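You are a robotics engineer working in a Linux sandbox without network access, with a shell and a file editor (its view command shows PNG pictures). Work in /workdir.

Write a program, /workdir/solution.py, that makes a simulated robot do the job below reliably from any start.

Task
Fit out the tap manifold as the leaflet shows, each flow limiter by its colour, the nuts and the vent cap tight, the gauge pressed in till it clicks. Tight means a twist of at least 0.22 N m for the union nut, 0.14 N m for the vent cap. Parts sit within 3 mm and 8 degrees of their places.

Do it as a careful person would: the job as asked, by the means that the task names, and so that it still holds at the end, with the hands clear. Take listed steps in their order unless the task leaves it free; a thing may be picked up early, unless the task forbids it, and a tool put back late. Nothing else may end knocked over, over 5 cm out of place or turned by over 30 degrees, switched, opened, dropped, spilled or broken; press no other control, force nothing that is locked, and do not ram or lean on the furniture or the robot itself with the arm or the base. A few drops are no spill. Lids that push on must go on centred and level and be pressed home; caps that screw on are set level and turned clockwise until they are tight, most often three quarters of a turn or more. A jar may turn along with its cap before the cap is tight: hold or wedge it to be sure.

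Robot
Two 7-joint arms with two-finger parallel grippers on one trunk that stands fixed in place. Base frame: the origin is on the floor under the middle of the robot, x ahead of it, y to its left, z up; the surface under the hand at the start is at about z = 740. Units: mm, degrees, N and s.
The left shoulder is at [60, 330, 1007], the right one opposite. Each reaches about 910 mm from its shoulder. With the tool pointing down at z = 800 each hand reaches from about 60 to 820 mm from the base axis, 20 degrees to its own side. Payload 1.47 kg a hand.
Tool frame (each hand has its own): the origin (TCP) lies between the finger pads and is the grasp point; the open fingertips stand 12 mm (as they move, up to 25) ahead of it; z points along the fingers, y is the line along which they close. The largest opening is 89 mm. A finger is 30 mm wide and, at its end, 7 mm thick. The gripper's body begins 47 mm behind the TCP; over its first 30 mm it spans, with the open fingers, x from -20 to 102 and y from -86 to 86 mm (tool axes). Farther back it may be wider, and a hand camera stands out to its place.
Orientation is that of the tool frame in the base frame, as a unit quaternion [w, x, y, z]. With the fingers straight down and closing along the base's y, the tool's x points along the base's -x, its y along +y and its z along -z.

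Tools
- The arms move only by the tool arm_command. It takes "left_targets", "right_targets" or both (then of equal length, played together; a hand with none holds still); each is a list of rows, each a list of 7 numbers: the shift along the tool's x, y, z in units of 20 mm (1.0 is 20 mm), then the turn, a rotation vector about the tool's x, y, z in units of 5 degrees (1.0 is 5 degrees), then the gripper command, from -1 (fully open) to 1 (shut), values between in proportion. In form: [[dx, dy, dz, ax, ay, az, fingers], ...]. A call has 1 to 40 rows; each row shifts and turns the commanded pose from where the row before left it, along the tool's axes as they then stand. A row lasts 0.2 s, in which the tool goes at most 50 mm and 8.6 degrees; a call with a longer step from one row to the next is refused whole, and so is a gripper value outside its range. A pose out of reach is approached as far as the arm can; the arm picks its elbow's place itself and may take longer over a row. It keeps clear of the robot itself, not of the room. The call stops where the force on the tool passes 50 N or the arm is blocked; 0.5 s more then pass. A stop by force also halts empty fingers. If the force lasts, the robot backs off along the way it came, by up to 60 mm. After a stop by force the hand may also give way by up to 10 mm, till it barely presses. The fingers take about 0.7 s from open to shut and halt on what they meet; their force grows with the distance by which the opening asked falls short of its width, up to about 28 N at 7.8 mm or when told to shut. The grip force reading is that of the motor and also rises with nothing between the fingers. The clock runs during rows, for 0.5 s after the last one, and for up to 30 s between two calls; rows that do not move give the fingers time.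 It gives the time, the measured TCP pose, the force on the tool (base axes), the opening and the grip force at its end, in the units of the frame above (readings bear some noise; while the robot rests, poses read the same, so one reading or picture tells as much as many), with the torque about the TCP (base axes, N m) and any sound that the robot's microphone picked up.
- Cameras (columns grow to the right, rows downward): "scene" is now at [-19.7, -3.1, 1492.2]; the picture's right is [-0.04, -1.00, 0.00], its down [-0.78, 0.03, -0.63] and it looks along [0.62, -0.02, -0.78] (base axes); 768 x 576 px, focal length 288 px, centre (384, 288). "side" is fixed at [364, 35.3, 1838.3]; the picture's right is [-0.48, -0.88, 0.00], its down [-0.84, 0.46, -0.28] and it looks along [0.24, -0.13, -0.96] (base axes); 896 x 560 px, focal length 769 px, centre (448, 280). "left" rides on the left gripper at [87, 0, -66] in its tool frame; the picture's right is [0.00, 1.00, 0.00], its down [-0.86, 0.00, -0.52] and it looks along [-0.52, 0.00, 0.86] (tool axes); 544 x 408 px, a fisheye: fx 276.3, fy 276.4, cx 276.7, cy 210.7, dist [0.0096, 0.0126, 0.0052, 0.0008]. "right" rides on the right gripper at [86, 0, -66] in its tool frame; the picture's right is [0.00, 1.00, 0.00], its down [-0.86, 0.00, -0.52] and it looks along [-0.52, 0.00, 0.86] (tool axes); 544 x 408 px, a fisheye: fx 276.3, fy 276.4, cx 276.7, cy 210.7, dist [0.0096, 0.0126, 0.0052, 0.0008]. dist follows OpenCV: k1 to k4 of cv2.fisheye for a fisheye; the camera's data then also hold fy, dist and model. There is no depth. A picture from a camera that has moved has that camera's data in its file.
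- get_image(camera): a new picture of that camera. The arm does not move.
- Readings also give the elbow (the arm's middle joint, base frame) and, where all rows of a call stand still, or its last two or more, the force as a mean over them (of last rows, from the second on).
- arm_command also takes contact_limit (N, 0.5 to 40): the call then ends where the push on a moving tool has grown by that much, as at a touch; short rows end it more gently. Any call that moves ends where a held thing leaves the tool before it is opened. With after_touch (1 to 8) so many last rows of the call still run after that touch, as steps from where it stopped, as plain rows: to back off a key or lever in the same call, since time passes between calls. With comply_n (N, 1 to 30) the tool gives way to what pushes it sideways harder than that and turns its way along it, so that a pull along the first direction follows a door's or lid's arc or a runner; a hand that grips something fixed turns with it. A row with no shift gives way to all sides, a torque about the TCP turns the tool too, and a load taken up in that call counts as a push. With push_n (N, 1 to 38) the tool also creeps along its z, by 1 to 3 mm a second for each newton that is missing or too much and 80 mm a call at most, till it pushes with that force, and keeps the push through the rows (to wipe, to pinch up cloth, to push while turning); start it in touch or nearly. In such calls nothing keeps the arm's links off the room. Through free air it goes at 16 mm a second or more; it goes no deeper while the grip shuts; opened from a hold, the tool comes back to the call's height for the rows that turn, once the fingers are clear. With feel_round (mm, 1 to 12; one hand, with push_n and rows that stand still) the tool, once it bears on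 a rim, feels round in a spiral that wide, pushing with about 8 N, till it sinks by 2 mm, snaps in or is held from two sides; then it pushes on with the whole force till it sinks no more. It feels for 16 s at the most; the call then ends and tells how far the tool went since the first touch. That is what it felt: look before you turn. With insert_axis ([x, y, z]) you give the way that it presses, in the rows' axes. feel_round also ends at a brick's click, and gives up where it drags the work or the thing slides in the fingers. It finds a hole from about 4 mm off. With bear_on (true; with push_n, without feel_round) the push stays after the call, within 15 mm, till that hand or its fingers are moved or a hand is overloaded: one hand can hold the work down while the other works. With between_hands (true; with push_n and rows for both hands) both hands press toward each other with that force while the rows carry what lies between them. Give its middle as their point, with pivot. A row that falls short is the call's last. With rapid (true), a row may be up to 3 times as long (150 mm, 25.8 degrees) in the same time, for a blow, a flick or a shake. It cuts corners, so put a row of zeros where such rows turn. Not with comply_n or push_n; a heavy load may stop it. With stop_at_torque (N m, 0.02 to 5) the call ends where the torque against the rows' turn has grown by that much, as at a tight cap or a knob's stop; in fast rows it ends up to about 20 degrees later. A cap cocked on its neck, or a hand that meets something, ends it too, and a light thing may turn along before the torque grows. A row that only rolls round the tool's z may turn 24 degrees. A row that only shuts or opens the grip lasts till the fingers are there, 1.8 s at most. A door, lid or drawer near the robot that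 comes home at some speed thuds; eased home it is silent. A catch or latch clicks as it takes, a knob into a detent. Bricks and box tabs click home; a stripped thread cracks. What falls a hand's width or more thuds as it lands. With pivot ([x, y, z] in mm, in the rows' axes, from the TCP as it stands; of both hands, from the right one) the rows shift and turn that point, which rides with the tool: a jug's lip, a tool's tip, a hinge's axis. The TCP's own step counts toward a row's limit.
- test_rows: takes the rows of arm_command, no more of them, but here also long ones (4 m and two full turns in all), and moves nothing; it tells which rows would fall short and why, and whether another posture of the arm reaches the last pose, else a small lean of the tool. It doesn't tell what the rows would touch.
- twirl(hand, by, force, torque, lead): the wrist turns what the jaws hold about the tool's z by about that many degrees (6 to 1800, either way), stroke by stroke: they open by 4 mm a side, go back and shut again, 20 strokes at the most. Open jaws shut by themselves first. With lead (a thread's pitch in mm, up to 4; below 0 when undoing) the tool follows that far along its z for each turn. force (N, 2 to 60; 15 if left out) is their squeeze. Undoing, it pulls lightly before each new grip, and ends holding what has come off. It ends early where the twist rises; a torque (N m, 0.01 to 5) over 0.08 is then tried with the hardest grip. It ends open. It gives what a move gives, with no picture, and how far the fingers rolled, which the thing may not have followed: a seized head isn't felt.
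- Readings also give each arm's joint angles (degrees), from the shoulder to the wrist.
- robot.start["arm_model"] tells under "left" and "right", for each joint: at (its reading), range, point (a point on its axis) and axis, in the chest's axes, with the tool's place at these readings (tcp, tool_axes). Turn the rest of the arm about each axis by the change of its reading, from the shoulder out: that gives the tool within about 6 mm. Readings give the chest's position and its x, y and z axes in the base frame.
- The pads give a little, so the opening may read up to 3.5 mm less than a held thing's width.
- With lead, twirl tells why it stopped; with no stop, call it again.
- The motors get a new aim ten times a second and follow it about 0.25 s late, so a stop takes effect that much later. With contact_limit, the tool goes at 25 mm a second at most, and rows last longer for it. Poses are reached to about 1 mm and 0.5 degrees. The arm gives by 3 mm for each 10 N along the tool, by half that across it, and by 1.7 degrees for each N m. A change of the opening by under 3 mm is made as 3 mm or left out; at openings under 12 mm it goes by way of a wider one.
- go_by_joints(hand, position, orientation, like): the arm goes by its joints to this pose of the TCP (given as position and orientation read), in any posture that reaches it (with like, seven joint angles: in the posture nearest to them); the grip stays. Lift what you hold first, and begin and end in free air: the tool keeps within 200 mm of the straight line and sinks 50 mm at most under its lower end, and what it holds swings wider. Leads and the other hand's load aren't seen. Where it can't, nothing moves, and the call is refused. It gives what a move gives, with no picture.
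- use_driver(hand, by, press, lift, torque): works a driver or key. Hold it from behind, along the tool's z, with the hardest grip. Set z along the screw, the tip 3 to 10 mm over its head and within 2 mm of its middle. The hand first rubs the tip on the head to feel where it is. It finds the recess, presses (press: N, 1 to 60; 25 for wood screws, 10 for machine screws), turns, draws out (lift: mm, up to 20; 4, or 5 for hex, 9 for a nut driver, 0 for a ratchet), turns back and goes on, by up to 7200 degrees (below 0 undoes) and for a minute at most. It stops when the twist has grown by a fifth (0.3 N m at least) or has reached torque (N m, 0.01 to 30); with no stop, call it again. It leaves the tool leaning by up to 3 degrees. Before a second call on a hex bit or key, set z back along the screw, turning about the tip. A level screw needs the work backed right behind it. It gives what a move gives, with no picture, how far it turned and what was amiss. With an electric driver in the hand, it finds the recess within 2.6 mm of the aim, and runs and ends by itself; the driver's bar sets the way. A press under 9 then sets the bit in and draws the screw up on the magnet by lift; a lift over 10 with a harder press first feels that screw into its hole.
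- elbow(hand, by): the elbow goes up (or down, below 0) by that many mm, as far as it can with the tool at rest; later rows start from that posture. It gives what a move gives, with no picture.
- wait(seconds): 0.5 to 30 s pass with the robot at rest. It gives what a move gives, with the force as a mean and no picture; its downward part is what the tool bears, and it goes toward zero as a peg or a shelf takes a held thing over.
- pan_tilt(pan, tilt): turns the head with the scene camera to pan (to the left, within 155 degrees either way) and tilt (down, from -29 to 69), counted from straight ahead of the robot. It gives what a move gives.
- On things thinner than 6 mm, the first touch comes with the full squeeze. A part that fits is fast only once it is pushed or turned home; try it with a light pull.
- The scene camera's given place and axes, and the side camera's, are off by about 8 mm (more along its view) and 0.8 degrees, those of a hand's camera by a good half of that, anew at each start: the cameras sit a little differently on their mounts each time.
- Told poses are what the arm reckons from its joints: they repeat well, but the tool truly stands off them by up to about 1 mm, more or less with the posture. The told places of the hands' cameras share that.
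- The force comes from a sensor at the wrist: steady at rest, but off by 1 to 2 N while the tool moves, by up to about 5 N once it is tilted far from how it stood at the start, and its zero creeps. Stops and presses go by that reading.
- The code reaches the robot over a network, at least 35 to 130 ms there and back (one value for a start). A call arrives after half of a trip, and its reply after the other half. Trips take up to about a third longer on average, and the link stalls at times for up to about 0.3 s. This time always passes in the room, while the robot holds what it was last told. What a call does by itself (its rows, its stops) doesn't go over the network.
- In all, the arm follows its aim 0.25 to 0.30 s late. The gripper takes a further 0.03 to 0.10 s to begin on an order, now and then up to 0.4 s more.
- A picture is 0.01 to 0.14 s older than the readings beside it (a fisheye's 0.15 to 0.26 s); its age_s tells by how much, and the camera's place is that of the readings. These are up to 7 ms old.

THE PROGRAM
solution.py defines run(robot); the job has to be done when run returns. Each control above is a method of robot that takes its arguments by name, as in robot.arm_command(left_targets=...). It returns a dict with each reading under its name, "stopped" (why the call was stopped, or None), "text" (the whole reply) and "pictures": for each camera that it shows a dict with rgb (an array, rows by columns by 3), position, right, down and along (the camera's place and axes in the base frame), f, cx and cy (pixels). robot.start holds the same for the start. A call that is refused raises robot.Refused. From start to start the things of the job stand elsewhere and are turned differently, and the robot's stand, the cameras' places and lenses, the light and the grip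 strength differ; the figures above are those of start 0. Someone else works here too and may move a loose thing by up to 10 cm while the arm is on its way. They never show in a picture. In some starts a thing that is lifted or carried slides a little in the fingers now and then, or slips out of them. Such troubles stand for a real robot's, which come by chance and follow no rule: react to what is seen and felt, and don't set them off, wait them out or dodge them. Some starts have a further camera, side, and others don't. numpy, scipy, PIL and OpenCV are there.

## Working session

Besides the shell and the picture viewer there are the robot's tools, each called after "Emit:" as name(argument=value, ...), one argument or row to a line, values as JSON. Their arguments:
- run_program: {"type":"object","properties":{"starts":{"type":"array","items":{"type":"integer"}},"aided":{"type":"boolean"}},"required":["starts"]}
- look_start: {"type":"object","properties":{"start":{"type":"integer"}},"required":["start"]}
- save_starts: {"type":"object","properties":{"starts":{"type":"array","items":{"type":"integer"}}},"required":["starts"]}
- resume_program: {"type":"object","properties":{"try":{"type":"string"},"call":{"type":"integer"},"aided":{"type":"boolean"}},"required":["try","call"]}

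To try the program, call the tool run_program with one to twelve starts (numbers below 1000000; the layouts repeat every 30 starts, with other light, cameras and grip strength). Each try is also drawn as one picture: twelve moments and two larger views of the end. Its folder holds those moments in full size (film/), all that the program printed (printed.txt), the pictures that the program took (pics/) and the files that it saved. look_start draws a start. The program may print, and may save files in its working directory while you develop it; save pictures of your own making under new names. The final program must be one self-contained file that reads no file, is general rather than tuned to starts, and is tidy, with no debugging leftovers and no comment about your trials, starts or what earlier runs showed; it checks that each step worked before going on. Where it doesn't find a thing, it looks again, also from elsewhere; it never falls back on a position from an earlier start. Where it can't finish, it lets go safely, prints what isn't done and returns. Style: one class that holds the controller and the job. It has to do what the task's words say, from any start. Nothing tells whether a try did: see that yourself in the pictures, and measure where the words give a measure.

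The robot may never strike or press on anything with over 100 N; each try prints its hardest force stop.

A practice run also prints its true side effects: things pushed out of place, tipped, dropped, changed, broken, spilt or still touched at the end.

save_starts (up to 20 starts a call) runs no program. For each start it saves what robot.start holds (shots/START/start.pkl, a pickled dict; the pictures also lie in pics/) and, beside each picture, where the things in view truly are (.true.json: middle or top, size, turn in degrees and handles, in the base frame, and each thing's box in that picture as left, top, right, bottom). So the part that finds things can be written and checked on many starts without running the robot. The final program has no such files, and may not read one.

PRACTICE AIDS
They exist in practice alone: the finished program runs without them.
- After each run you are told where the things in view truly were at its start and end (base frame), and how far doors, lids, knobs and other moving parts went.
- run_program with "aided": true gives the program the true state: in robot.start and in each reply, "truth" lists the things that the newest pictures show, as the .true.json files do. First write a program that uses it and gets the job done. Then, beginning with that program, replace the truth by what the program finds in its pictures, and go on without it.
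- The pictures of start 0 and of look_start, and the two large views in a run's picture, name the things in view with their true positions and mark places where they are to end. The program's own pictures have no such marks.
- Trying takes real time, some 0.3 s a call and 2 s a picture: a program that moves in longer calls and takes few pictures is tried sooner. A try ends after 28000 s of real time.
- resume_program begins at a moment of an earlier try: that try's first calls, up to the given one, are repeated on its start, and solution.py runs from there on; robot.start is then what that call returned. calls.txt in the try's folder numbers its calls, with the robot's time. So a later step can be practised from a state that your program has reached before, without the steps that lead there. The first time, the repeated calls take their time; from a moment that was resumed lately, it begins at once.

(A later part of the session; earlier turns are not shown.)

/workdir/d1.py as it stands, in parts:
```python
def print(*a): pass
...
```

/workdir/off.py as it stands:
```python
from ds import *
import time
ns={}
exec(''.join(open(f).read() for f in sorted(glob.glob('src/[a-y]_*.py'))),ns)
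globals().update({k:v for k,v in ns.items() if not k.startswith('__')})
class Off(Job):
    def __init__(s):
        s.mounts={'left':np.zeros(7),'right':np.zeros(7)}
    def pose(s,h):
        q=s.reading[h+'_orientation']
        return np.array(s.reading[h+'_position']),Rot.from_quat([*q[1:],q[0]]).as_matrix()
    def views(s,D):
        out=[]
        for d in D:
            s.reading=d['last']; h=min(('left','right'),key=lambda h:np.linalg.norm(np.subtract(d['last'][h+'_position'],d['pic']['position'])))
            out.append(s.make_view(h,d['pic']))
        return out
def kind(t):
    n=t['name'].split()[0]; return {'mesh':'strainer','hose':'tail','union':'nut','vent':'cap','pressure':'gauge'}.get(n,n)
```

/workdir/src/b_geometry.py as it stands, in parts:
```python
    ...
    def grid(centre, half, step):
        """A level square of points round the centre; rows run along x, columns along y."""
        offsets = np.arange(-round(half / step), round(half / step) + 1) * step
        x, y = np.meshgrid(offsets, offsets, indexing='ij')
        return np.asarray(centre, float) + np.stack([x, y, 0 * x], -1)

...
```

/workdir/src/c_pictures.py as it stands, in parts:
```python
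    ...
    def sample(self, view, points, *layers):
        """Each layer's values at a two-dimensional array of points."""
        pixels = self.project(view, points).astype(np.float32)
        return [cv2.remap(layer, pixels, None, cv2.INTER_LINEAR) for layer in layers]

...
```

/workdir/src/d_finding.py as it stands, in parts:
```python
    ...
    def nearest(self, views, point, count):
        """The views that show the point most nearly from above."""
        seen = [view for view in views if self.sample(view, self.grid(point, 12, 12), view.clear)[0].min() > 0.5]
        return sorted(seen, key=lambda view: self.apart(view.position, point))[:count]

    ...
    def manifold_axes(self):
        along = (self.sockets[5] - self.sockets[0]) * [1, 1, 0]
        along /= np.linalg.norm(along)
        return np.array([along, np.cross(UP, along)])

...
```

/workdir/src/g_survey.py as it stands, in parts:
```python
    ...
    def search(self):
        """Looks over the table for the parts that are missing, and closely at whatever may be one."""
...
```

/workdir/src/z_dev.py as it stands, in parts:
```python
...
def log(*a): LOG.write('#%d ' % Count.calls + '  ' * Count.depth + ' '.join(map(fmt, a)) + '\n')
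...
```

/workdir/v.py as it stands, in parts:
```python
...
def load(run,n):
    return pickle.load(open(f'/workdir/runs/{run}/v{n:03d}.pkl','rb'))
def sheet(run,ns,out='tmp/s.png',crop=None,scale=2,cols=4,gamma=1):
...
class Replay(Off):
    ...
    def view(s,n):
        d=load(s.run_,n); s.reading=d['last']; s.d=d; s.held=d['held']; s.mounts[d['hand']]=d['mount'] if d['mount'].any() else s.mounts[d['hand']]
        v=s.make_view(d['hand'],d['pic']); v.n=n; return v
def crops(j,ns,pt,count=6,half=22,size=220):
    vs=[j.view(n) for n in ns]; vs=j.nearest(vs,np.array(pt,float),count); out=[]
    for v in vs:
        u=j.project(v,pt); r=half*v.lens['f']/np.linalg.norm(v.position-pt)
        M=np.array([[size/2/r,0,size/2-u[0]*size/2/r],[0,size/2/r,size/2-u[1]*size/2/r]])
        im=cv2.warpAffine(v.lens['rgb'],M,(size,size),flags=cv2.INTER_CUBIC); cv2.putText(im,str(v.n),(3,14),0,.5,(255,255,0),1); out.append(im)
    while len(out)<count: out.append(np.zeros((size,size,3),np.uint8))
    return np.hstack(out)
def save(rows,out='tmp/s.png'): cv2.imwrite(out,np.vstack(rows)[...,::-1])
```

View /workdir/tmp/s.png

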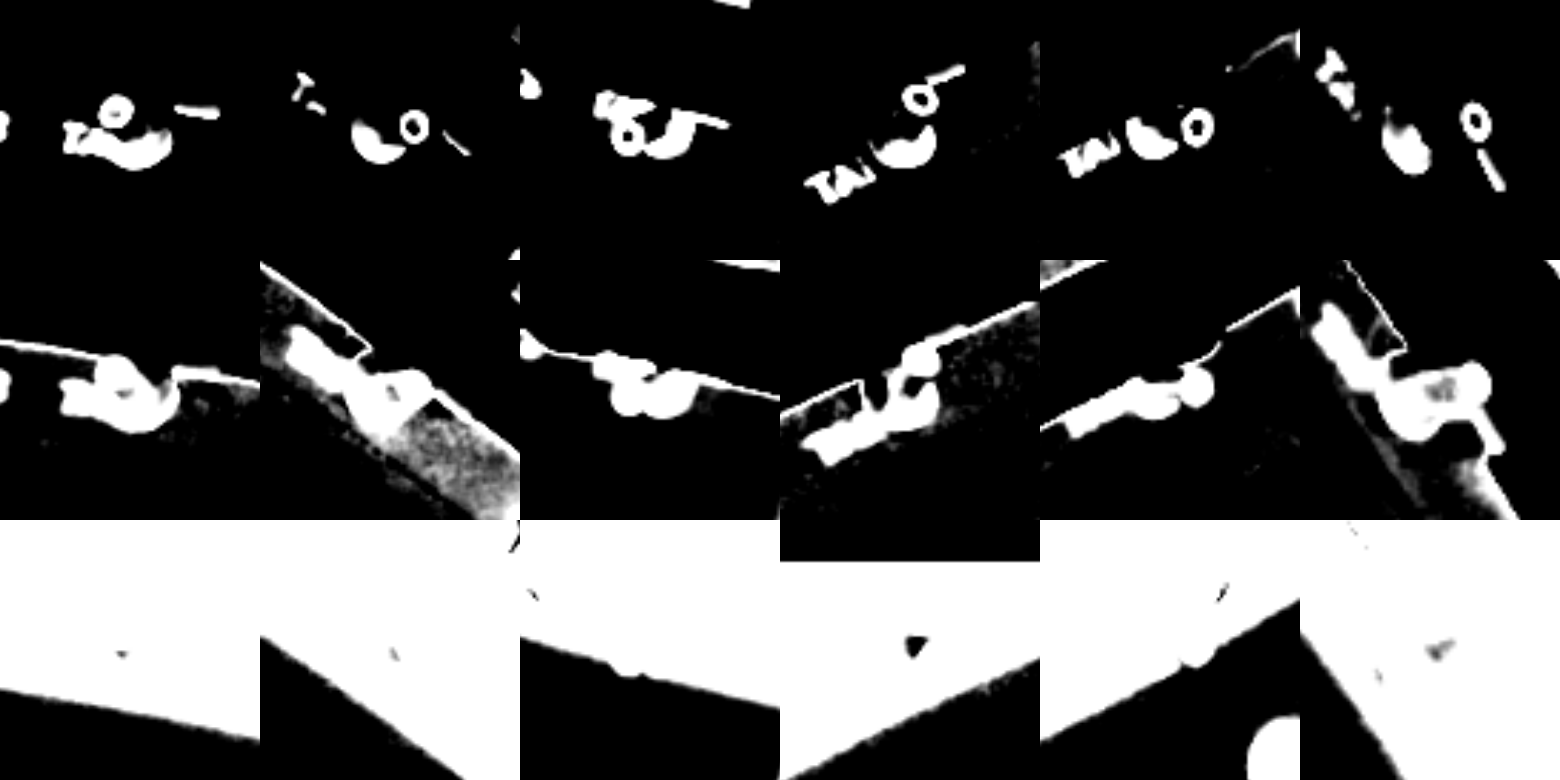

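```bash
cd /workdir; cat > t22.py <<'E'
from v import *
np.set_printoptions(suppress=True,precision=2,linewidth=200)
for run in ('027_start61','027_start60','027_start66'):
    j=Replay(run,0); vs=[j.view(n) for n in range(34)]
    ax=j.manifold_axes(); ax1=ax[1]*np.sign(-ax[1][0])
    for k in (1,3,4):
        c=j.sockets[k]+ax1*32; c[2]=745
        near=[v for v in j.nearest(vs,c,14) if (v.position-c)@ax1>-5]
        res=[]
        for z in range(740,756):
            P=j.grid((c[0],c[1],z),10,0.5); ps=np.array([j.sample(v,P,v.light)[0].ravel() for v in near]); ps-=ps.mean(1,keepdims=True); ps/=np.linalg.norm(ps,axis=1,keepdims=True)
            res.append((ps@ps.T).mean())
        print(run,k,len(near),740+np.argmax(res),np.array(res))
import json
t=json.load(open(glob.glob('shots/*/pics/*scene*.true.json')[0]))
for x in (t if isinstance(t,list) else t.get('things',t)): print(str(x)[:250])
j=Replay('027_start61',0); vs=[j.view(n) for n in range(34)]
c=j.sockets[4]+[-46,0,-70]
vv=sorted([v for v in vs if j.nearest([v],c,1)],key=lambda v:v.position[0])[:6]
save([crops(j,[v.n for v in vv],c,6,50,260)])
E
python t22.py
```

```text
027_start61 1 4 747 [0.63 0.67 0.71 0.78 0.85 0.91 0.95 0.95 0.93 0.89 0.83 0.78 0.72 0.68 0.64 0.6 ]
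027_start61 3 4 746 [0.75 0.77 0.81 0.85 0.88 0.91 0.93 0.92 0.88 0.84 0.8  0.76 0.73 0.71 0.7  0.7 ]
027_start61 4 4 746 [0.77 0.79 0.81 0.84 0.87 0.9  0.91 0.91 0.89 0.87 0.84 0.82 0.8  0.78 0.77 0.77]
027_start60 1 4 746 [0.77 0.8  0.84 0.88 0.91 0.94 0.95 0.93 0.91 0.87 0.84 0.81 0.79 0.78 0.78 0.77]
027_start60 3 5 746 [0.64 0.69 0.75 0.82 0.88 0.93 0.94 0.93 0.89 0.84 0.79 0.75 0.71 0.68 0.65 0.63]
027_start60 4 5 746 [0.64 0.69 0.75 0.82 0.88 0.93 0.95 0.93 0.89 0.85 0.8  0.76 0.73 0.7  0.69 0.68]
027_start66 1 4 747 [0.76 0.78 0.81 0.85 0.89 0.93 0.95 0.96 0.94 0.91 0.88 0.86 0.84 0.83 0.83 0.82]
027_start66 3 4 747 [0.7  0.73 0.76 0.8  0.85 0.9  0.93 0.95 0.93 0.89 0.86 0.82 0.79 0.78 0.77 0.76]
027_start66 4 4 746 [0.73 0.77 0.8  0.84 0.88 0.92 0.93 0.93 0.91 0.88 0.85 0.83 0.81 0.8  0.79 0.77]
{'name': 'mesh strainer', 'centre': [596.0, 316.0, 750.0], 'size': [16.0, 16.0, 20.0], 'yaw': 48.0, 'tilt': 0, 'foot_top_z': [740.0, 760.0], 'box': [259, 286, 266, 294]}
{'name': 'green flow limiter', 'centre': [451.0, -175.0, 748.0], 'size': [16.0, 16.0, 16.0], 'yaw': -18.0, 'tilt': 0, 'foot_top_z': [740.0, 756.0], 'box': [429, 320, 435, 327]}
{'name': 'hose tail', 'centre': [598.0, 102.0, 760.0], 'size': [24.0, 24.0, 40.0], 'yaw': 151.0, 'tilt': 0, 'foot_top_z': [740.0, 780.0], 'box': [330, 279, 339, 292]}
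{'name': 'mesh strainer', 'centre': [600.0, -29.0, 750.0], 'size': [16.0, 16.0, 20.0], 'yaw': -47.0, 'tilt': 0, 'foot_top_z': [740.0, 760.0], 'box': [374, 280, 380, 288]}
{'name': 'orange flow limiter', 'centre': [635.0, -292.0, 748.0], 'size': [16.0, 16.0, 16.0], 'yaw': -6.0, 'tilt': 0, 'foot_top_z': [740.0, 756.0]}
{'name': 'hose tail', 'centre': [455.0, 8.0, 760.0], 'size': [24.0, 24.0, 40.0], 'yaw': 22.0, 'tilt': 0, 'foot_top_z': [740.0, 780.0], 'box': [362, 318, 371, 331]}
{'name': 'mesh strainer', 'centre': [510.0, 120.0, 750.0], 'size': [16.0, 16.0, 20.0], 'yaw': -136.0, 'tilt': 0, 'foot_top_z': [740.0, 760.0], 'box': [323, 307, 330, 315]}
{'name': 'blue flow limiter', 'centre': [510.0, -223.0, 748.0], 'size': [16.0, 16.0, 16.0], 'yaw': -13.0, 'tilt': 0, 'foot_top_z': [740.0, 756.0], 'box': [442, 302, 448, 309]}
{'name': 'hose tail', 'centre': [768.0, 48.0, 760.0], 'size': [24.0, 24.0, 40.0], 'yaw': -74.0, 'tilt': 0, 'foot_top_z': [740.0, 780.0], 'box': [348, 240, 356, 252]}
{'name': 'mesh strainer', 'centre': [597.0, -120.0, 750.0], 'size': [16.0, 16.0, 20.0], 'yaw': -157.0, 'tilt': 0, 'foot_top_z': [740.0, 760.0], 'box': [404, 280, 410, 288]}
{'name': 'green flow limiter', 'centre': [587.0, -310.0, 748.0], 'size': [16.0, 16.0, 16.0], 'yaw': 94.0, 'tilt': 0, 'foot_top_z': [740.0, 756.0], 'box': [465, 281, 472, 288]}
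{'name': 'hose tail', 'centre': [764.0, -141.0, 760.0], 'size': [24.0, 24.0, 40.0], 'yaw': 76.0, 'tilt': 0, 'foot_top_z': [740.0, 780.0], 'box': [404, 238, 411, 250]}
{'name': 'union nut', 'centre': [531.0, -130.0, 752.0], 'size': [34.0, 32.0, 25.0], 'yaw': -58.0, 'tilt': 0, 'foot_top_z': [740.0, 765.0], 'box': [407, 293, 419, 308]}
{'name': 'union nut', 'centre': [585.0, -199.0, 752.0], 'size': [34.0, 32.0, 25.0], 'yaw': -111.0, 'tilt': 0, 'foot_top_z': [740.0, 765.0], 'box': [427, 279, 439, 292]}
{'name': 'union nut', 'centre': [681.0, -299.0, 752.0], 'size': [34.0, 32.0, 25.0], 'yaw': -88.0, 'tilt': 0, 'foot_top_z': [740.0, 765.0], 'box': [453, 255, 465, 268]}
{'name': 'union nut', 'centre': [738.0, -444.0, 752.0], 'size': [34.0, 32.0, 25.0], 'yaw': -105.0, 'tilt': 0, 'foot_top_z': [740.0, 765.0]}
```

```bash
cd /workdir; grep -h "calibrate" runs/027*/log.txt | cut -c1-200; cd runs/027_start69; grep -n "aim_at\|circles\|enter \|lead\|ENTERED\|SETBACK install\|fingers\|grip \|match_top" log.txt | sed -n '1,75p' | cut -c1-200
```

```text
#92 calibrate right [-1.2   3.52 -1.02 -0.42  0.14 -0.5   0.12] [[ 686.2   75.1  806.5] [ 685.9 -254.9  804. ]]
#109 calibrate left [ 2.94  0.65 -1.54  0.17 -0.02  0.58  0.  ] [[ 686.8   74.8  806.5] [ 687.1 -255.2  804. ]]
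#92 calibrate right [ 2.79 -0.05 -7.1  -0.22 -0.13 -0.17  0.18] [[ 687.2  174.9  806.5] [ 686.9 -155.1  804. ]]
#108 calibrate left [-0.42 -2.05  2.72  0.03 -0.14 -0.16  0.2 ] [[ 687.7  175.2  806.5] [ 688.3 -154.8  804. ]]
#92 calibrate right [-0.62 -1.04  0.33 -0.17 -0.27 -0.18  0.11] [[ 686.5  176.5  806.5] [ 686.6 -153.5  804. ]]
#108 calibrate left [ 4.57  3.71  3.81 -0.31 -0.26  0.15  0.18] [[ 686.2  173.8  806.5] [ 685.6 -156.2  804. ]]
#92 calibrate right [ 3.17 -1.    2.11  0.04 -0.25 -0.31  0.3 ] [[ 684.8  125.1  806.5] [ 685.  -204.9  804. ]]
#108 calibrate left [ 4.13  1.11 -5.01 -0.17 -0.25 -0.39  0.15] [[ 685.1  124.4  806.5] [ 685.7 -205.6  804. ]]
#92 calibrate right [-2.56  0.38  9.01  0.55 -0.16 -0.15  0.15] [[ 687.1  225.6  806.5] [ 685.5 -104.4  804. ]]
#108 calibrate left [ 5.36  5.58  0.96  0.66 -0.09  0.33  0.12] [[ 686.6  224.7  806.5] [ 686.7 -105.3  804. ]]
#92 calibrate right [-0.32 -0.91 -2.32  0.01 -0.06 -0.02 -0.06] [[ 685.1  225.2  806.5] [ 684.2 -104.8  804. ]]
#108 calibrate left [-0.82  2.18  5.23  0.19  0.05  0.01  0.13] [[ 686.4  225.6  806.5] [ 687.5 -104.4  804. ]]
#92 calibrate right [0.56 2.43 4.83 0.06 0.02 0.44 0.25] [[ 687.3  175.8  806.5] [ 686.8 -154.2  804. ]]
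#108 calibrate left [-1.47  2.83 13.38  0.36 -0.27 -0.6   0.18] [[ 686.4  175.2  806.5] [ 686.2 -154.8  804. ]]
#92 calibrate right [-1.41  5.27  1.3   0.13 -0.09  0.76  0.02] [[ 685.5  225.6  806.5] [ 686.2 -104.4  804. ]]
#108 calibrate left [-1.48  1.2   4.71 -0.24 -0.09 -0.33  0.13] [[ 686.8  225.9  806.5] [ 687.5 -104.1  804. ]]
#92 calibrate right [ 2.14  1.55  1.38 -0.    0.14  0.57  0.27] [[ 687.5  174.6  806.5] [ 687.3 -155.4  804. ]]
#108 calibrate left [ 0.82  4.22 -3.38 -0.11 -0.39  0.15  0.17] [[ 686.6  175.2  806.5] [ 686.4 -154.8  804. ]]
#92 calibrate right [ 0.34  1.98  9.18  0.39 -0.13  0.49  0.02] [[ 686.2  176.3  806.5] [ 686.6 -153.7  804. ]]
#108 calibrate left [ 1.44  2.49  9.87 -0.06  0.31  0.25  0.43] [[ 686.7  175.2  806.5] [ 686.9 -154.8  804. ]]
17:#118     match_top v35 strainer [628.1 -15.6 740. ] 3 -> (0.96 [627.8 -15.5 740. ])
19:#118     grip right {kind=strainer foot=[627.8 -15.5 740. ] axis=[0. 0. 1.] score=0.74} [626.5 -15.9 775.5] R 16 15
20:#121       fingers right 0 -> None [626.5 -15.4 775.6] e[-0.   0.4  0.1] F[-0.5, 0.9, 0.2] T[-0.15, -0.06, -0.02] op16.0 
21:#123   aim_at 4 21.09
22:#127     circles v37 [686.5 -87.7 815. ] -> 0.98 [-0.7 -0.8  0. ]
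23:#127   enter [685.8 -88.5 815. ] 21.09
24:#130     lead [685.8 -88.5 810. ] -> False [684.4 -89.  847.7] e[0. 0. 0.] F[-0.6, 0.8, 0.9] T[-0.13, -0.02, 0.0] op16.0 STOP the force on the tool changed by as much as was asked; the commanded 
25:#131   ENTERED right strainer [-0.6  0.1  0. ] calls 4
33:#142     match_top v39 strainer [595.5 172.4 740. ] 3 -> (0.95 [595.8 172.4 740. ])
35:#142     grip right {kind=strainer foot=[595.8 172.4 740. ] axis=[0. 0. 1.] score=0.85} [594.8 171.5 775.5] R 16 15
36:#145       fingers right 0 -> None [595.8 171.4 775.1] e[ 0.9 -0.  -0.3] F[-0.1, 1.1, -0.1] T[-0.16, -0.04, -0.02] op15.6 
37:#147   aim_at 2 30.82
38:#150     circles v41 [686.3  44.3 815. ] -> 0.98 [-0.7 -0.5  0. ]
39:#150   enter [685.6  43.8 815. ] 30.82
40:#153     lead [685.6  43.8 810. ] -> False [684.9  43.4 850.5] e[0. 0. 0.] F[-0.3, 0.7, 0.1] T[-0.14, -0.02, 0.0] op15.6 STOP the force on the tool changed by as much as was asked; the commanded 
41:#154     SETBACK enter the strainer did not go in
42:#154   SETBACK install the strainer did not go in
45:#158   lead [440.  -0. 738.] -> False [439.7  -0.4 773.8] e[0. 0. 0.] F[0.0, 0.8, 0.0] T[-0.12, -0.04, -0.01] op15.6 STOP the force on the tool changed by as much as was asked; the commanded 
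57:#192     match_top v48 strainer [553.5  94.2 740. ] 3 -> (0.92 [553.7  94.2 740. ])
59:#192     grip left {kind=strainer foot=[553.7  94.2 740. ] axis=[0. 0. 1.] score=0.81} [552.7  95.  775.5] R 16 15
60:#195       fingers left 0 -> None [552.2  94.7 775.4] e[-0.4 -0.3 -0. ] F[-0.2, 0.2, 1.2] T[-0.01, 0.02, 0.0] op15.6 
61:#197   aim_at 2 -12.56
62:#200     circles v50 [686.7  43.2 815. ] -> 0.98 [0.2 0.1 0. ]
63:#200   enter [686.9  43.3 815. ] -12.56
64:#203     lead [686.9  43.3 810. ] -> False [685.5  43.8 850.9] e[0. 0. 0.] F[-0.5, 0.3, 0.6] T[-0.01, 0.01, 0.0] op15.6 STOP the force on the tool changed by as much as was asked; the commanded 
65:#204   ENTERED left strainer [-1.7  0.   0. ] calls 4
72:#213     match_top v52 strainer [510.8 417.1 740. ] 3 -> (0.95 [510.9 417.1 740. ])
74:#213     grip left {kind=strainer foot=[510.9 417.1 740. ] axis=[0. 0. 1.] score=0.81} [509.6 416.9 775.5] R 16 15
75:#216       fingers left 0 -> None [509.1 417.2 775.3] e[-0.4  0.3 -0.2] F[0.0, 0.1, 0.6] T[-0.01, 0.04, 0.0] op15.6 
76:#218   aim_at 1 -19.37
77:#222     circles v54 [686.7 109.2 815. ] -> 0.97 [0.  0.2 0. ]
78:#222   enter [686.7 109.4 815. ] -19.37
79:#225     lead [686.7 109.4 810. ] -> True [685.2 110.1 845.4] e[ 0.4  0.  -0.2] F[-0.2, 0.0, 0.7] T[0.01, 0.02, 0.01] op15.6 
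80:#225   ENTERED left strainer [0.4 0.2 0. ] calls 3
88:#236     match_top v56 strainer [441.   -0.4 740. ] 3 -> (0.93 [440.8  -0.4 740. ])
90:#236     grip right {kind=strainer foot=[440.8  -0.4 740. ] axis=[0. 0. 1.]} [439.8  -1.3 775.5] R 16 15
91:#239       fingers right 0 -> None [440.2  -0.7 775.7] e[0.3 0.5 0.1] F[-0.4, 1.0, -0.2] T[-0.15, -0.06, -0.01] op15.3 
92:#241   aim_at 3 26.16
93:#244     circles v58 [686.4 -21.7 815. ] -> 0.98 [-0.8 -0.8  0. ]
94:#244   enter [685.6 -22.6 815. ] 26.16
95:#247     lead [685.6 -22.6 810. ] -> False [684.7 -22.6 848. ] e[0. 0. 0.] F[-0.3, 1.1, 0.4] T[-0.16, -0.01, -0.01] op15.3 STOP the force on the tool changed by as much as was asked; the commanded 
96:#248     SETBACK enter the strainer did not go in
97:#248   SETBACK install the strainer did not go in
100:#252   lead [440.  -0. 738.] -> False [439.6  -0.7 775.6] e[0. 0. 0.] F[-0.4, 0.9, 0.1] T[-0.16, -0.04, -0.01] op15.3 STOP the force on the tool changed by as much as was asked; the commanded 
113:#285     match_top v65 strainer [440.5  -0.2 740. ] 3 -> (0.94 [440.5  -0.2 740. ])
115:#285     grip right {kind=strainer foot=[440.5  -0.2 740. ] axis=[0. 0. 1.]} [439.7  -1.2 775.5] R 16 15
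116:#288       fingers right 0 -> None [439.5  -0.5 775.3] e[-0.2  0.6 -0.2] F[-0.2, 1.2, -0.4] T[-0.16, -0.04, -0.01] op16.0 
117:#290   aim_at 3 38.16
118:#293     circles v67 [686.4 -21.7 815. ] -> 0.98 [-1.  -0.6  0. ]
119:#293   enter [685.4 -22.3 815. ] 38.16
120:#296     lead [685.4 -22.3 810. ] -> False [684.2 -22.5 851.4] e[0. 0. 0.] F[-0.2, 0.8, -0.2] T[-0.15, -0.03, -0.01] op16.0 STOP the force on the tool changed by as much as was asked; the commande
121:#297     SETBACK enter the strainer did not go in
122:#297   SETBACK install the strainer did not go in
125:#301   lead [440. 120. 738.] -> False [439.5 119.8 775.6] e[0. 0. 0.] F[-0.2, 1.0, 0.1] T[-0.17, -0.03, -0.01] op15.6 STOP the force on the tool changed by as much as was asked; the commanded 
136:#329     match_top v74 strainer [440.9 121.7 740. ] 3 -> (0.94 [441.2 121.4 740. ])
138:#329     grip right {kind=strainer foot=[441.2 121.4 740. ] axis=[0. 0. 1.]} [439.7 119.6 776.5] R 16 25
139:#332       fingers right 0 -> None [440.1 120.8 776.9] e[0.3 1.  0.3] F[-0.7, 2.1, -0.4] T[-0.26, -0.12, -0.1] op15.6 
140:#334   aim_at 3 2.16
141:#338     circles v76 [686.4 -21.7 815. ] -> 0.97 [0.3 0.2 0. ]
142:#338   enter [686.7 -21.5 815. ] 2.16
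143:#343     lead [686.7 -21.5 810. ] -> False [684.9 -21.5 853.4] e[0. 0. 0.] F[-1.1, 1.1, 0.5] T[-0.18, -0.05, -0.02] op15.6 STOP the force on the tool changed by as much as was asked; the commanded
144:#344     SETBACK enter the strainer did not go in
145:#344   SETBACK install the strainer did not go in
148:#348   lead [380. -30. 738.] -> False [378.8 -30.4 776.4] e[0. 0. 0.] F[-0.5, 1.9, -0.1] T[-0.25, -0.08, -0.09] op15.6 STOP the force on the tool changed by as much as was asked; the commanded 
161:#383     match_top v83 strainer [380.7 -30.1 740. ] 3 -> (0.93 [380.8 -30.3 740. ])
163:#383     grip left {kind=strainer foot=[380.8 -30.3 740. ] axis=[0. 0. 1.]} [379.5 -30.1 775.5] R 16 15
164:#386       fingers left 0 -> None [379.  -30.8 776.2] e[-0.4 -0.6  0.6] F[-0.1, 0.3, 0.7] T[-0.05, 0.03, 0.0] op16.0 
165:#388   aim_at 3 -41.34
166:#391     circles v85 [686.8 -22.8 815. ] -> 0.98 [ 0.  -0.1  0. ]
167:#391   enter [686.8 -22.9 815. ] -41.34
168:#394     lead [686.8 -22.9 810. ] -> False [684.9 -21.7 851.3] e[0. 0. 0.] F[-0.3, 0.5, 0.5] T[-0.03, 0.03, -0.01] op16.0 STOP the force on the tool changed by as much as was asked; the commanded 
169:#395   ENTERED left strainer [-1.6 -0.4  0. ] calls 4
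177:#406     match_top v87 blue [ 521.8 -164.5  740. ] 3 -> (0.50 [ 521.9 -164.5  740. ])
179:#406     grip left {kind=blue foot=[ 521.9 -164.5  740. ] axis=[0. 0. 1.] score=0.86} [ 521.  -163.5  774. ] R 16 15
180:#410       fingers left 0 -> None [ 520.2 -163.7  774.4] e[-0.7 -0.1  0.3] F[-0.3, 0.4, 0.5] T[-0.04, -0.01, 0.0] op15.6 
```

```bash
cd /workdir; cat > t23.py <<'E'
import re,glob,numpy as np
rows=[]
for r in sorted(glob.glob('runs/02[3-7]*')):
    L=open(r+'/log.txt').read().splitlines(); out=[]
    for i,l in enumerate(L):
        m=re.search(r'^#\d+ +enter \[(.*?)\] (\S+)',l)
        if m:
            blk=L[i+1:i+5]; hand=[re.search(r'grip (\w+) \{kind=(\w+)',x) for x in L[max(0,i-10):i]]; hand=[h for h in hand if h][-1]
            ld=[x for x in blk if ' lead ' in x]
            if not ld: continue
            ok='True' in ld[0]; z=float(re.search(r'-> \w+ \[(.*?)\]',ld[0])[1].split()[2])
            en=[re.search(r'ENTERED \w+ \w+ \[(.*?)\] calls (\d+)',x) for x in blk]; en=[e for e in en if e]
            if hand[2] in ('strainer','green','orange','blue','gauge'):
                out.append('%s%s%s%s'%(hand[1][0].upper(),hand[2][0] if hand[2]!='gauge' else 'G','' if ok else '!%d'%z,'(%s)'%','.join(en[0][1].split()[:2]) if en and not ok else '' if en else '(FAIL)'))
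    print(r[5:],' '.join(out))
E
python t23.py; sed -n '150,156p' runs/027_start69/calls.txt;  sed -n '245,249p;294,298p;342,345p;202,205p' runs/027_start69/calls.txt
```

```text
023_start10 
023_start11 
023_start12 
023_start13 
023_start14 
023_start15 
024_start10 Ls!851(-1.2,0.8) Ls!852(-0.9,0.7) Ls!851(-0.7,0.6) Rs Ro!851(-0.4,1.6) Lg!849(-0.9,0.7) Lg Rb!849(-0.2,1.3)
024_start11 Ls Rs Rs Ls Rg!848(-0.4,-0.3) Rb Lo Rg LG!858(-0.6,0.)
024_start12 Ls!851(-1.4,0.2) Ls!850(-1.,0.2) Ls!852(-1.4,0.1) Rs!851(-1.,0.4) Rg Lg!849(-1.1,0.1) Lo!849(-0.9,0.6) Lb
024_start13 Ls!850(-1.9,-0.5) Ls!851(-1.1,-0.1) Ls!852(-1.4,-0.1) Rs!852(-0.4,-0.1) Lb!849(-1.,-0.2) Lg!850(-1.2,-0.6) Lo!850(-1.5,-0.7) Lg!849(-1.,-0.3) LG
024_start14 Ls!851(-0.8,0.1) Rs!852(-1.3,0.) Rs Rs Rb Rg!850(-1.,-0.1) Lg Lo
024_start15 Ls!851(-1.6,0.2) Ls Rs Rs!851(-0.4,-0.2) Rg
024_start16 Rs!851(1.2,1.) Rs Rs Rs!851(-2.9,0.8) Lg Rg!850(-0.9,0.7) Rb!849(-0.3,1.) Ro!848(-0.4,0.9)
024_start17 Ls Rs!851(-0.9,0.5) Rs!852(-0.9,0.8) Rs!851(-1.7,0.7) Rb!849(-0.4,0.7) Rg!850(0.4,0.5) Ro!849(-0.9,0.) Rg LG
025_start18 Ls!853(-1.6,0.2) Ls!851(-1.4,0.1) Rs!852(-0.3,0.8) Ls!851(-2.3,-0.4) Rg!851(-1.,0.6) Lg!849(-1.8,0.6) Lb!850(-1.2,0.6) Lo!849(0.1,0.8) LG!858(-0.1,1.7)
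025_start19 Ls Ls!851(0.,0.7) Rs Ls!852(-0.9,0.4) Ro Lg Rb!849(-0.,0.6) Lg!849(-0.8,0.5) LG!857(-0.4,0.9)
025_start20 Ls!852(-1.9,0.2) Ls!852(-1.,1.3) Rs Ls!851(-1.2,0.7) Rg!850(-0.5,-1.) Lg!850(-1.5,0.7) Lo!850(-0.9,-0.3) Rb!850(-0.7,-0.4)
025_start21 Ls!847(-0.5,-1.) Ls!852(-0.7,0.1) Rs Ls Ro!850(-0.4,1.4) Rb!850(-0.5,2.2) Rg!852(0.,1.) Lg LG!857(-0.6,-0.)
025_start22 Rs!851(-1.2,0.8) Ls!851(-2.4,-0.) Ls Rs Rg Rg!849(-0.8,0.9) Rb Lo!845(0.1,-0.3) LG!861(-1.,0.2)
025_start23 Ls Rs Rs Rs!851(-0.7,-1.1) Ro!850(0.1,-0.8) Rb!850(-1.,-1.) Lg Rg LG
025_start24 Ls!851(-1.2,-0.4) Rs!851(-1.4,0.2) Rs Ls Lg!849(0.3,-0.2) Lb!849(-0.7,-1.) Lo Lg!849(-1.2,-0.6) LG!858(-1.1,-0.4)
025_start25 Rs!851(-1.2,-0.2) Ls Ls!851(-0.9,-0.9) Ls!850(-1.,-0.8) Lg Lb Rg!849(-0.7,-0.2) Ro LG!859(-0.1,-0.6)
026_start23 
027_start60 Ls!851(-0.6,-0.3) Rs!851(-1.4,-0.8) Ls!852(-0.9,0.3) Rs!851(-0.9,-0.7) Rg Lg Ro!850(0.6,-1.2) Rb!849(-0.8,-0.9) LG!858(-0.3,0.)
027_start61 Ls Ls Rs Ls Ro!849(-1.4,0.6) Rg Lg Rb
027_start62 Ls!850(-2.3,0.1) Ls!852(-1.1,0.1) Ls!851(-1.5,-0.1) Rs!852(-1.4,-0.2) Rg!849(-1.2,-0.3) Ro!849(-1.1,-0.7) Lg Lb!850(-1.2,0.4) LG
027_start63 
027_start64 
027_start65 
027_start66 Ls!850(-1.7,-0.4) Ls!851(-3.,-0.3) Rs Rs!851(-1.5,-0.2) Lb!849(-1.,-0.3) Lg Ro Rg LG
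027_start67 Ls!852(-0.7,0.2) Ls!851(-1.1,-0.) Ls!852(-1.5,-0.4) Ls Lg Lg Lb Lo LG!858(-0.9,-0.3)
027_start68 
027_start69 Rs!847(-0.6,0.1) Rs!850(FAIL) Ls!850(-1.7,0.) Ls Rs!848(FAIL) Rs!851(FAIL) Rs!853(FAIL) Ls!851(-1.6,-0.4) Lb Lg!850(-0.3,-0.2) Lo Rg!847(-0.9,0.4) LG
150 236.3 s get_image
151 238.0 s arm_command
152 239.4 s arm_command
153 241.1 s arm_command
154 246.0 s arm_command
155 247.2 s wait
156 250.4 s arm_command
202 333.3 s arm_command
203 335.0 s arm_command
204 341.2 s arm_command
205 342.4 s arm_command
245 401.1 s arm_command
246 402.4 s arm_command
247 404.8 s arm_command
248 411.2 s arm_command
249 412.4 s wait
294 494.7 s arm_command
295 495.9 s arm_command
296 497.6 s arm_command
297 502.9 s arm_command
298 504.2 s wait
342 573.2 s arm_command
343 574.6 s arm_command
344 581.9 s arm_command
345 583.1 s wait
```

```bash
cd /workdir; cp solution.py tmp/dev_solution_027.py; cat > solution.py <<'E'
import numpy as np
from scipy.spatial.transform import Rotation
def run(robot):
    r=robot.start
    print(r['text'][:900])
    w,x,y,z=r['right_orientation']; A=Rotation.from_quat([x,y,z,w]).as_matrix()
    up=np.array([0,0,1.])@A
    def show(t,r): print(t,r['right_position'],r['right_contact_force'],r['right_wrist_torque'],r['right_opening'],'|',r['stopped'],'|',[l for l in r['text'].splitlines() if not l.startswith(('left','right','chest','head'))])
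    for i in range(3):
        r=robot.arm_command(right_targets=[[0,0,0,0,0,0,1]]*2,push_n=5,feel_round=4,insert_axis=(-up).tolist()); show('feel',r)
        if r['right_position'][2]<846: break
        r=robot.arm_command(right_targets=[[*(up*4/20),0,0,0,1]]); show('up',r)
        r=robot.arm_command(right_targets=[[*(-up*1.2/20),0,0,0,1]]*7,contact_limit=3); show('down',r)
E
```

```text
(no output)
```

Emit:
resume_program(
  try="027_start69",
  call=153,
)

```text
start 69: the program ran to its end; ended at 264 s after 9 calls; force stops 0; side effects: mf strainer0 is still touched; picture: runs/028_start69/film.png
truly, at the start (base frame, mm): mesh strainer middle [596.0, 172.0, 750.0], turned 48.0 degrees; green flow limiter middle [505.0, 49.0, 748.0], turned -109.0 degrees; hose tail middle [578.0, 389.0, 760.0], turned -163.0 degrees; mesh strainer middle [511.0, 417.0, 750.0], turned 41.0 degrees; orange flow limiter middle [487.0, -252.0, 748.0], turned 60.0 degrees; hose tail middle [794.0, 56.0, 760.0], turned -154.0 degrees; mesh strainer middle [628.0, -16.0, 750.0], turned -112.0 degrees; blue flow limiter middle [521.0, -165.0, 748.0], turned -59.0 degrees; hose tail middle [484.0, -114.0, 760.0], turned 97.0 degrees; mesh strainer middle [553.0, 94.0, 750.0], turned -151.0 degrees; green flow limiter middle [477.0, -207.0, 748.0], turned -108.0 degrees; hose tail middle [819.0, 318.0, 760.0], turned 85.0 degrees; union nut middle [576.0, -99.0, 752.0], turned -88.0 degrees; union nut middle [574.0, -182.0, 752.0], turned -30.0 degrees; union nut middle [594.0, -243.0, 752.0], turned -152.0 degrees; union nut middle [691.0, -328.0, 752.0], turned 37.0 degrees
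truly, at the end (base frame, mm): mesh strainer middle [685.0, 43.0, 823.0], turned 32.0 degrees; green flow limiter middle [505.0, 49.0, 748.0], turned -109.0 degrees; hose tail middle [578.0, 389.0, 760.0], turned -163.0 degrees; mesh strainer middle [511.0, 417.0, 750.0], turned 41.0 degrees; orange flow limiter middle [487.0, -252.0, 748.0], turned 60.0 degrees; hose tail middle [794.0, 56.0, 760.0], turned -154.0 degrees; mesh strainer middle [686.0, -89.0, 801.0], turned -108.0 degrees; blue flow limiter middle [521.0, -165.0, 748.0], turned -59.0 degrees; hose tail middle [484.0, -114.0, 760.0], turned 97.0 degrees; mesh strainer middle [553.0, 94.0, 750.0], turned -151.0 degrees; green flow limiter middle [477.0, -207.0, 748.0], turned -108.0 degrees; hose tail middle [819.0, 318.0, 760.0], turned 85.0 degrees; union nut middle [576.0, -99.0, 752.0], turned -88.0 degrees; union nut middle [574.0, -182.0, 752.0], turned -30.0 degrees; union nut middle [594.0, -243.0, 752.0], turned -152.0 degrees; union nut middle [691.0, -328.0, 752.0], turned 37.0 degrees
nt since the first touch: [-1.3, -1.0, -0.2]', 'stopped in row 2 (right hand): it sank and bears again, or is held from two sides; the commanded pose is now the measured one']
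up [683.4, 42.2, 851.8] [-0.4, 1.0, -0.2] [-0.14, -0.07, -0.02] 15.6 | None | ['t: 246.3']
down [683.8, 42.6, 847.9] [-0.1, 1.3, 0.3] [-0.2, -0.03, -0.02] 15.6 | stopped in row 7 (right hand): the force on the tool changed by as much as was asked; the commanded pose now lies on the row's line, as far along as the tool got | ['t: 248.2', "stopped in row 7 (right hand): the force on the tool changed by as much as was asked; the commanded pose now lies on the row's line, as far along as the tool got"]
feel [683.4, 42.4, 847.9] [0.1, 1.9, 0.5] [-0.12, -0.08, -0.03] 15.6 | stopped in row 2 (right hand): it sank and bears again, or is held from two sides; the commanded pose is now the measured one | ['t: 252.9', 'the right tool went since the first touch: [-0.4, -0.2, 0.0]', 'stopped in row 2 (right hand): it sank and bears again, or is held from two sides; the commanded pose is now the measured one']
up [683.1, 42.1, 852.3] [-0.3, 1.1, -0.1] [-0.16, -0.06, -0.01] 15.6 | None | ['t: 253.7']
down [683.1, 42.4, 848.1] [-0.3, 1.3, 0.4] [-0.18, -0.07, -0.02] 15.6 | stopped in row 6 (right hand): the force on the tool changed by as much as was asked; the commanded pose now lies on the row's line, as far along as the tool got | ['t: 255.5', "stopped in row 6 (right hand): the force on the tool changed by as much as was asked; the commanded pose now lies on the row's line, as far along as the tool got"]
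feel [682.8, 42.0, 848.2] [0.1, 1.7, 0.4] [-0.16, -0.09, -0.04] 15.3 | stopped in row 2 (right hand): it sank and bears again, or is held from two sides; the commanded pose is now the measured one | ['t: 261.5', 'the right tool went since the first touch: [-0.3, -0.5, 0.0]', 'stopped in row 2 (right hand): it sank and bears again, or is held from two sides; the commanded pose is now the measured one']
up [682.8, 41.8, 852.0] [-0.4, 1.0, -0.1] [-0.16, -0.07, -0.02] 15.3 | None | ['t: 262.3']
down [682.8, 42.0, 848.3] [-0.1, 1.1, 0.1] [-0.17, -0.05, -0.01] 15.3 | stopped in row 7 (right hand): the force on the tool changed by as much as was asked; the commanded pose now lies on the row's line, as far along as the tool got | ['t: 264.2', "stopped in row 7 (right hand): the force on the tool changed by as much as was asked; the commanded pose now lies on the row's line, as far along as the tool got"]
```

```bash
cd /workdir; cat runs/028_start69/printed.txt | cut -c1-420 | head -24; cat > t21.py <<'E'
from v import *
sheet('027_start69',[35,36,37,39,40,41,56,57,58,65,66,67],crop=(172,110,382,320),scale=1.9,cols=3)
E
python t21.py
```

```text
t: 241.1
left_position: [399.7, 470.2, 1000.1]
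left_orientation: [-0.018, 0.977, 0.193, 0.086]
left_contact_force: [-0.2, 0.0, 0.3]
left_wrist_torque: [0.0, -0.01, 0.0]
left_opening: 19.7
left_grasp_force: 0.2
left_joint angles: [-21.5, -29.1, -0.8, 141.4, -0.6, 57.6, 0.4]
left_elbow: [-30.2, 295.0, 1289.2]
right_position: [685.0, 43.6, 850.6]
right_orientation: [-0.036, 0.956, 0.264, 0.125]
right_contact_force: [-0.3, 0.7, 0.1]
right_wrist_torque: [-0.14, -0.02, 0.0]
right_opening: 15.6
right_grasp_force: 23.3
right_joint angles: [18.3, 49.7, 19.5, 70.0, -19.1, 48.2, 9.5]
right_elbow: [296.9, -233.0, 1158.9]
right joints allow a turn about the tool's z of: [190.0, -200.0]
chest position: [-0.0, -0.0, 1007.0]
chest axes: [[1.0, 0.0, 0.0], [0.0, 1.0, 0.0], [0.0, 0.0, 1.0]]
head pan, tilt: [3.3, 48.8]
stopped in row 5 (right hand): the force on the tool changed by as much as was asked; the
feel [683.6, 42.3, 848.0] [0.4, 1.9, 0.5] [-0.14, -0.03, -0.01] 15.6 | stopped in row 2 (right hand): it sank and bears again, or is held from two sides; the commanded pose is now the measured one | ['t: 245.5', 'the right tool went since the first touch: [-1.3, -1.0, -0.2]', 'stopped in row 2 (right hand): it sank and bears again, or is held from two sides; the commanded pose is now the measured one']
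up [683.4, 42.2, 851.8] [-0.4, 1.0, -0.2] [-0.14, -0.07, -0.02] 15.6 | None | ['t: 246.3']
```

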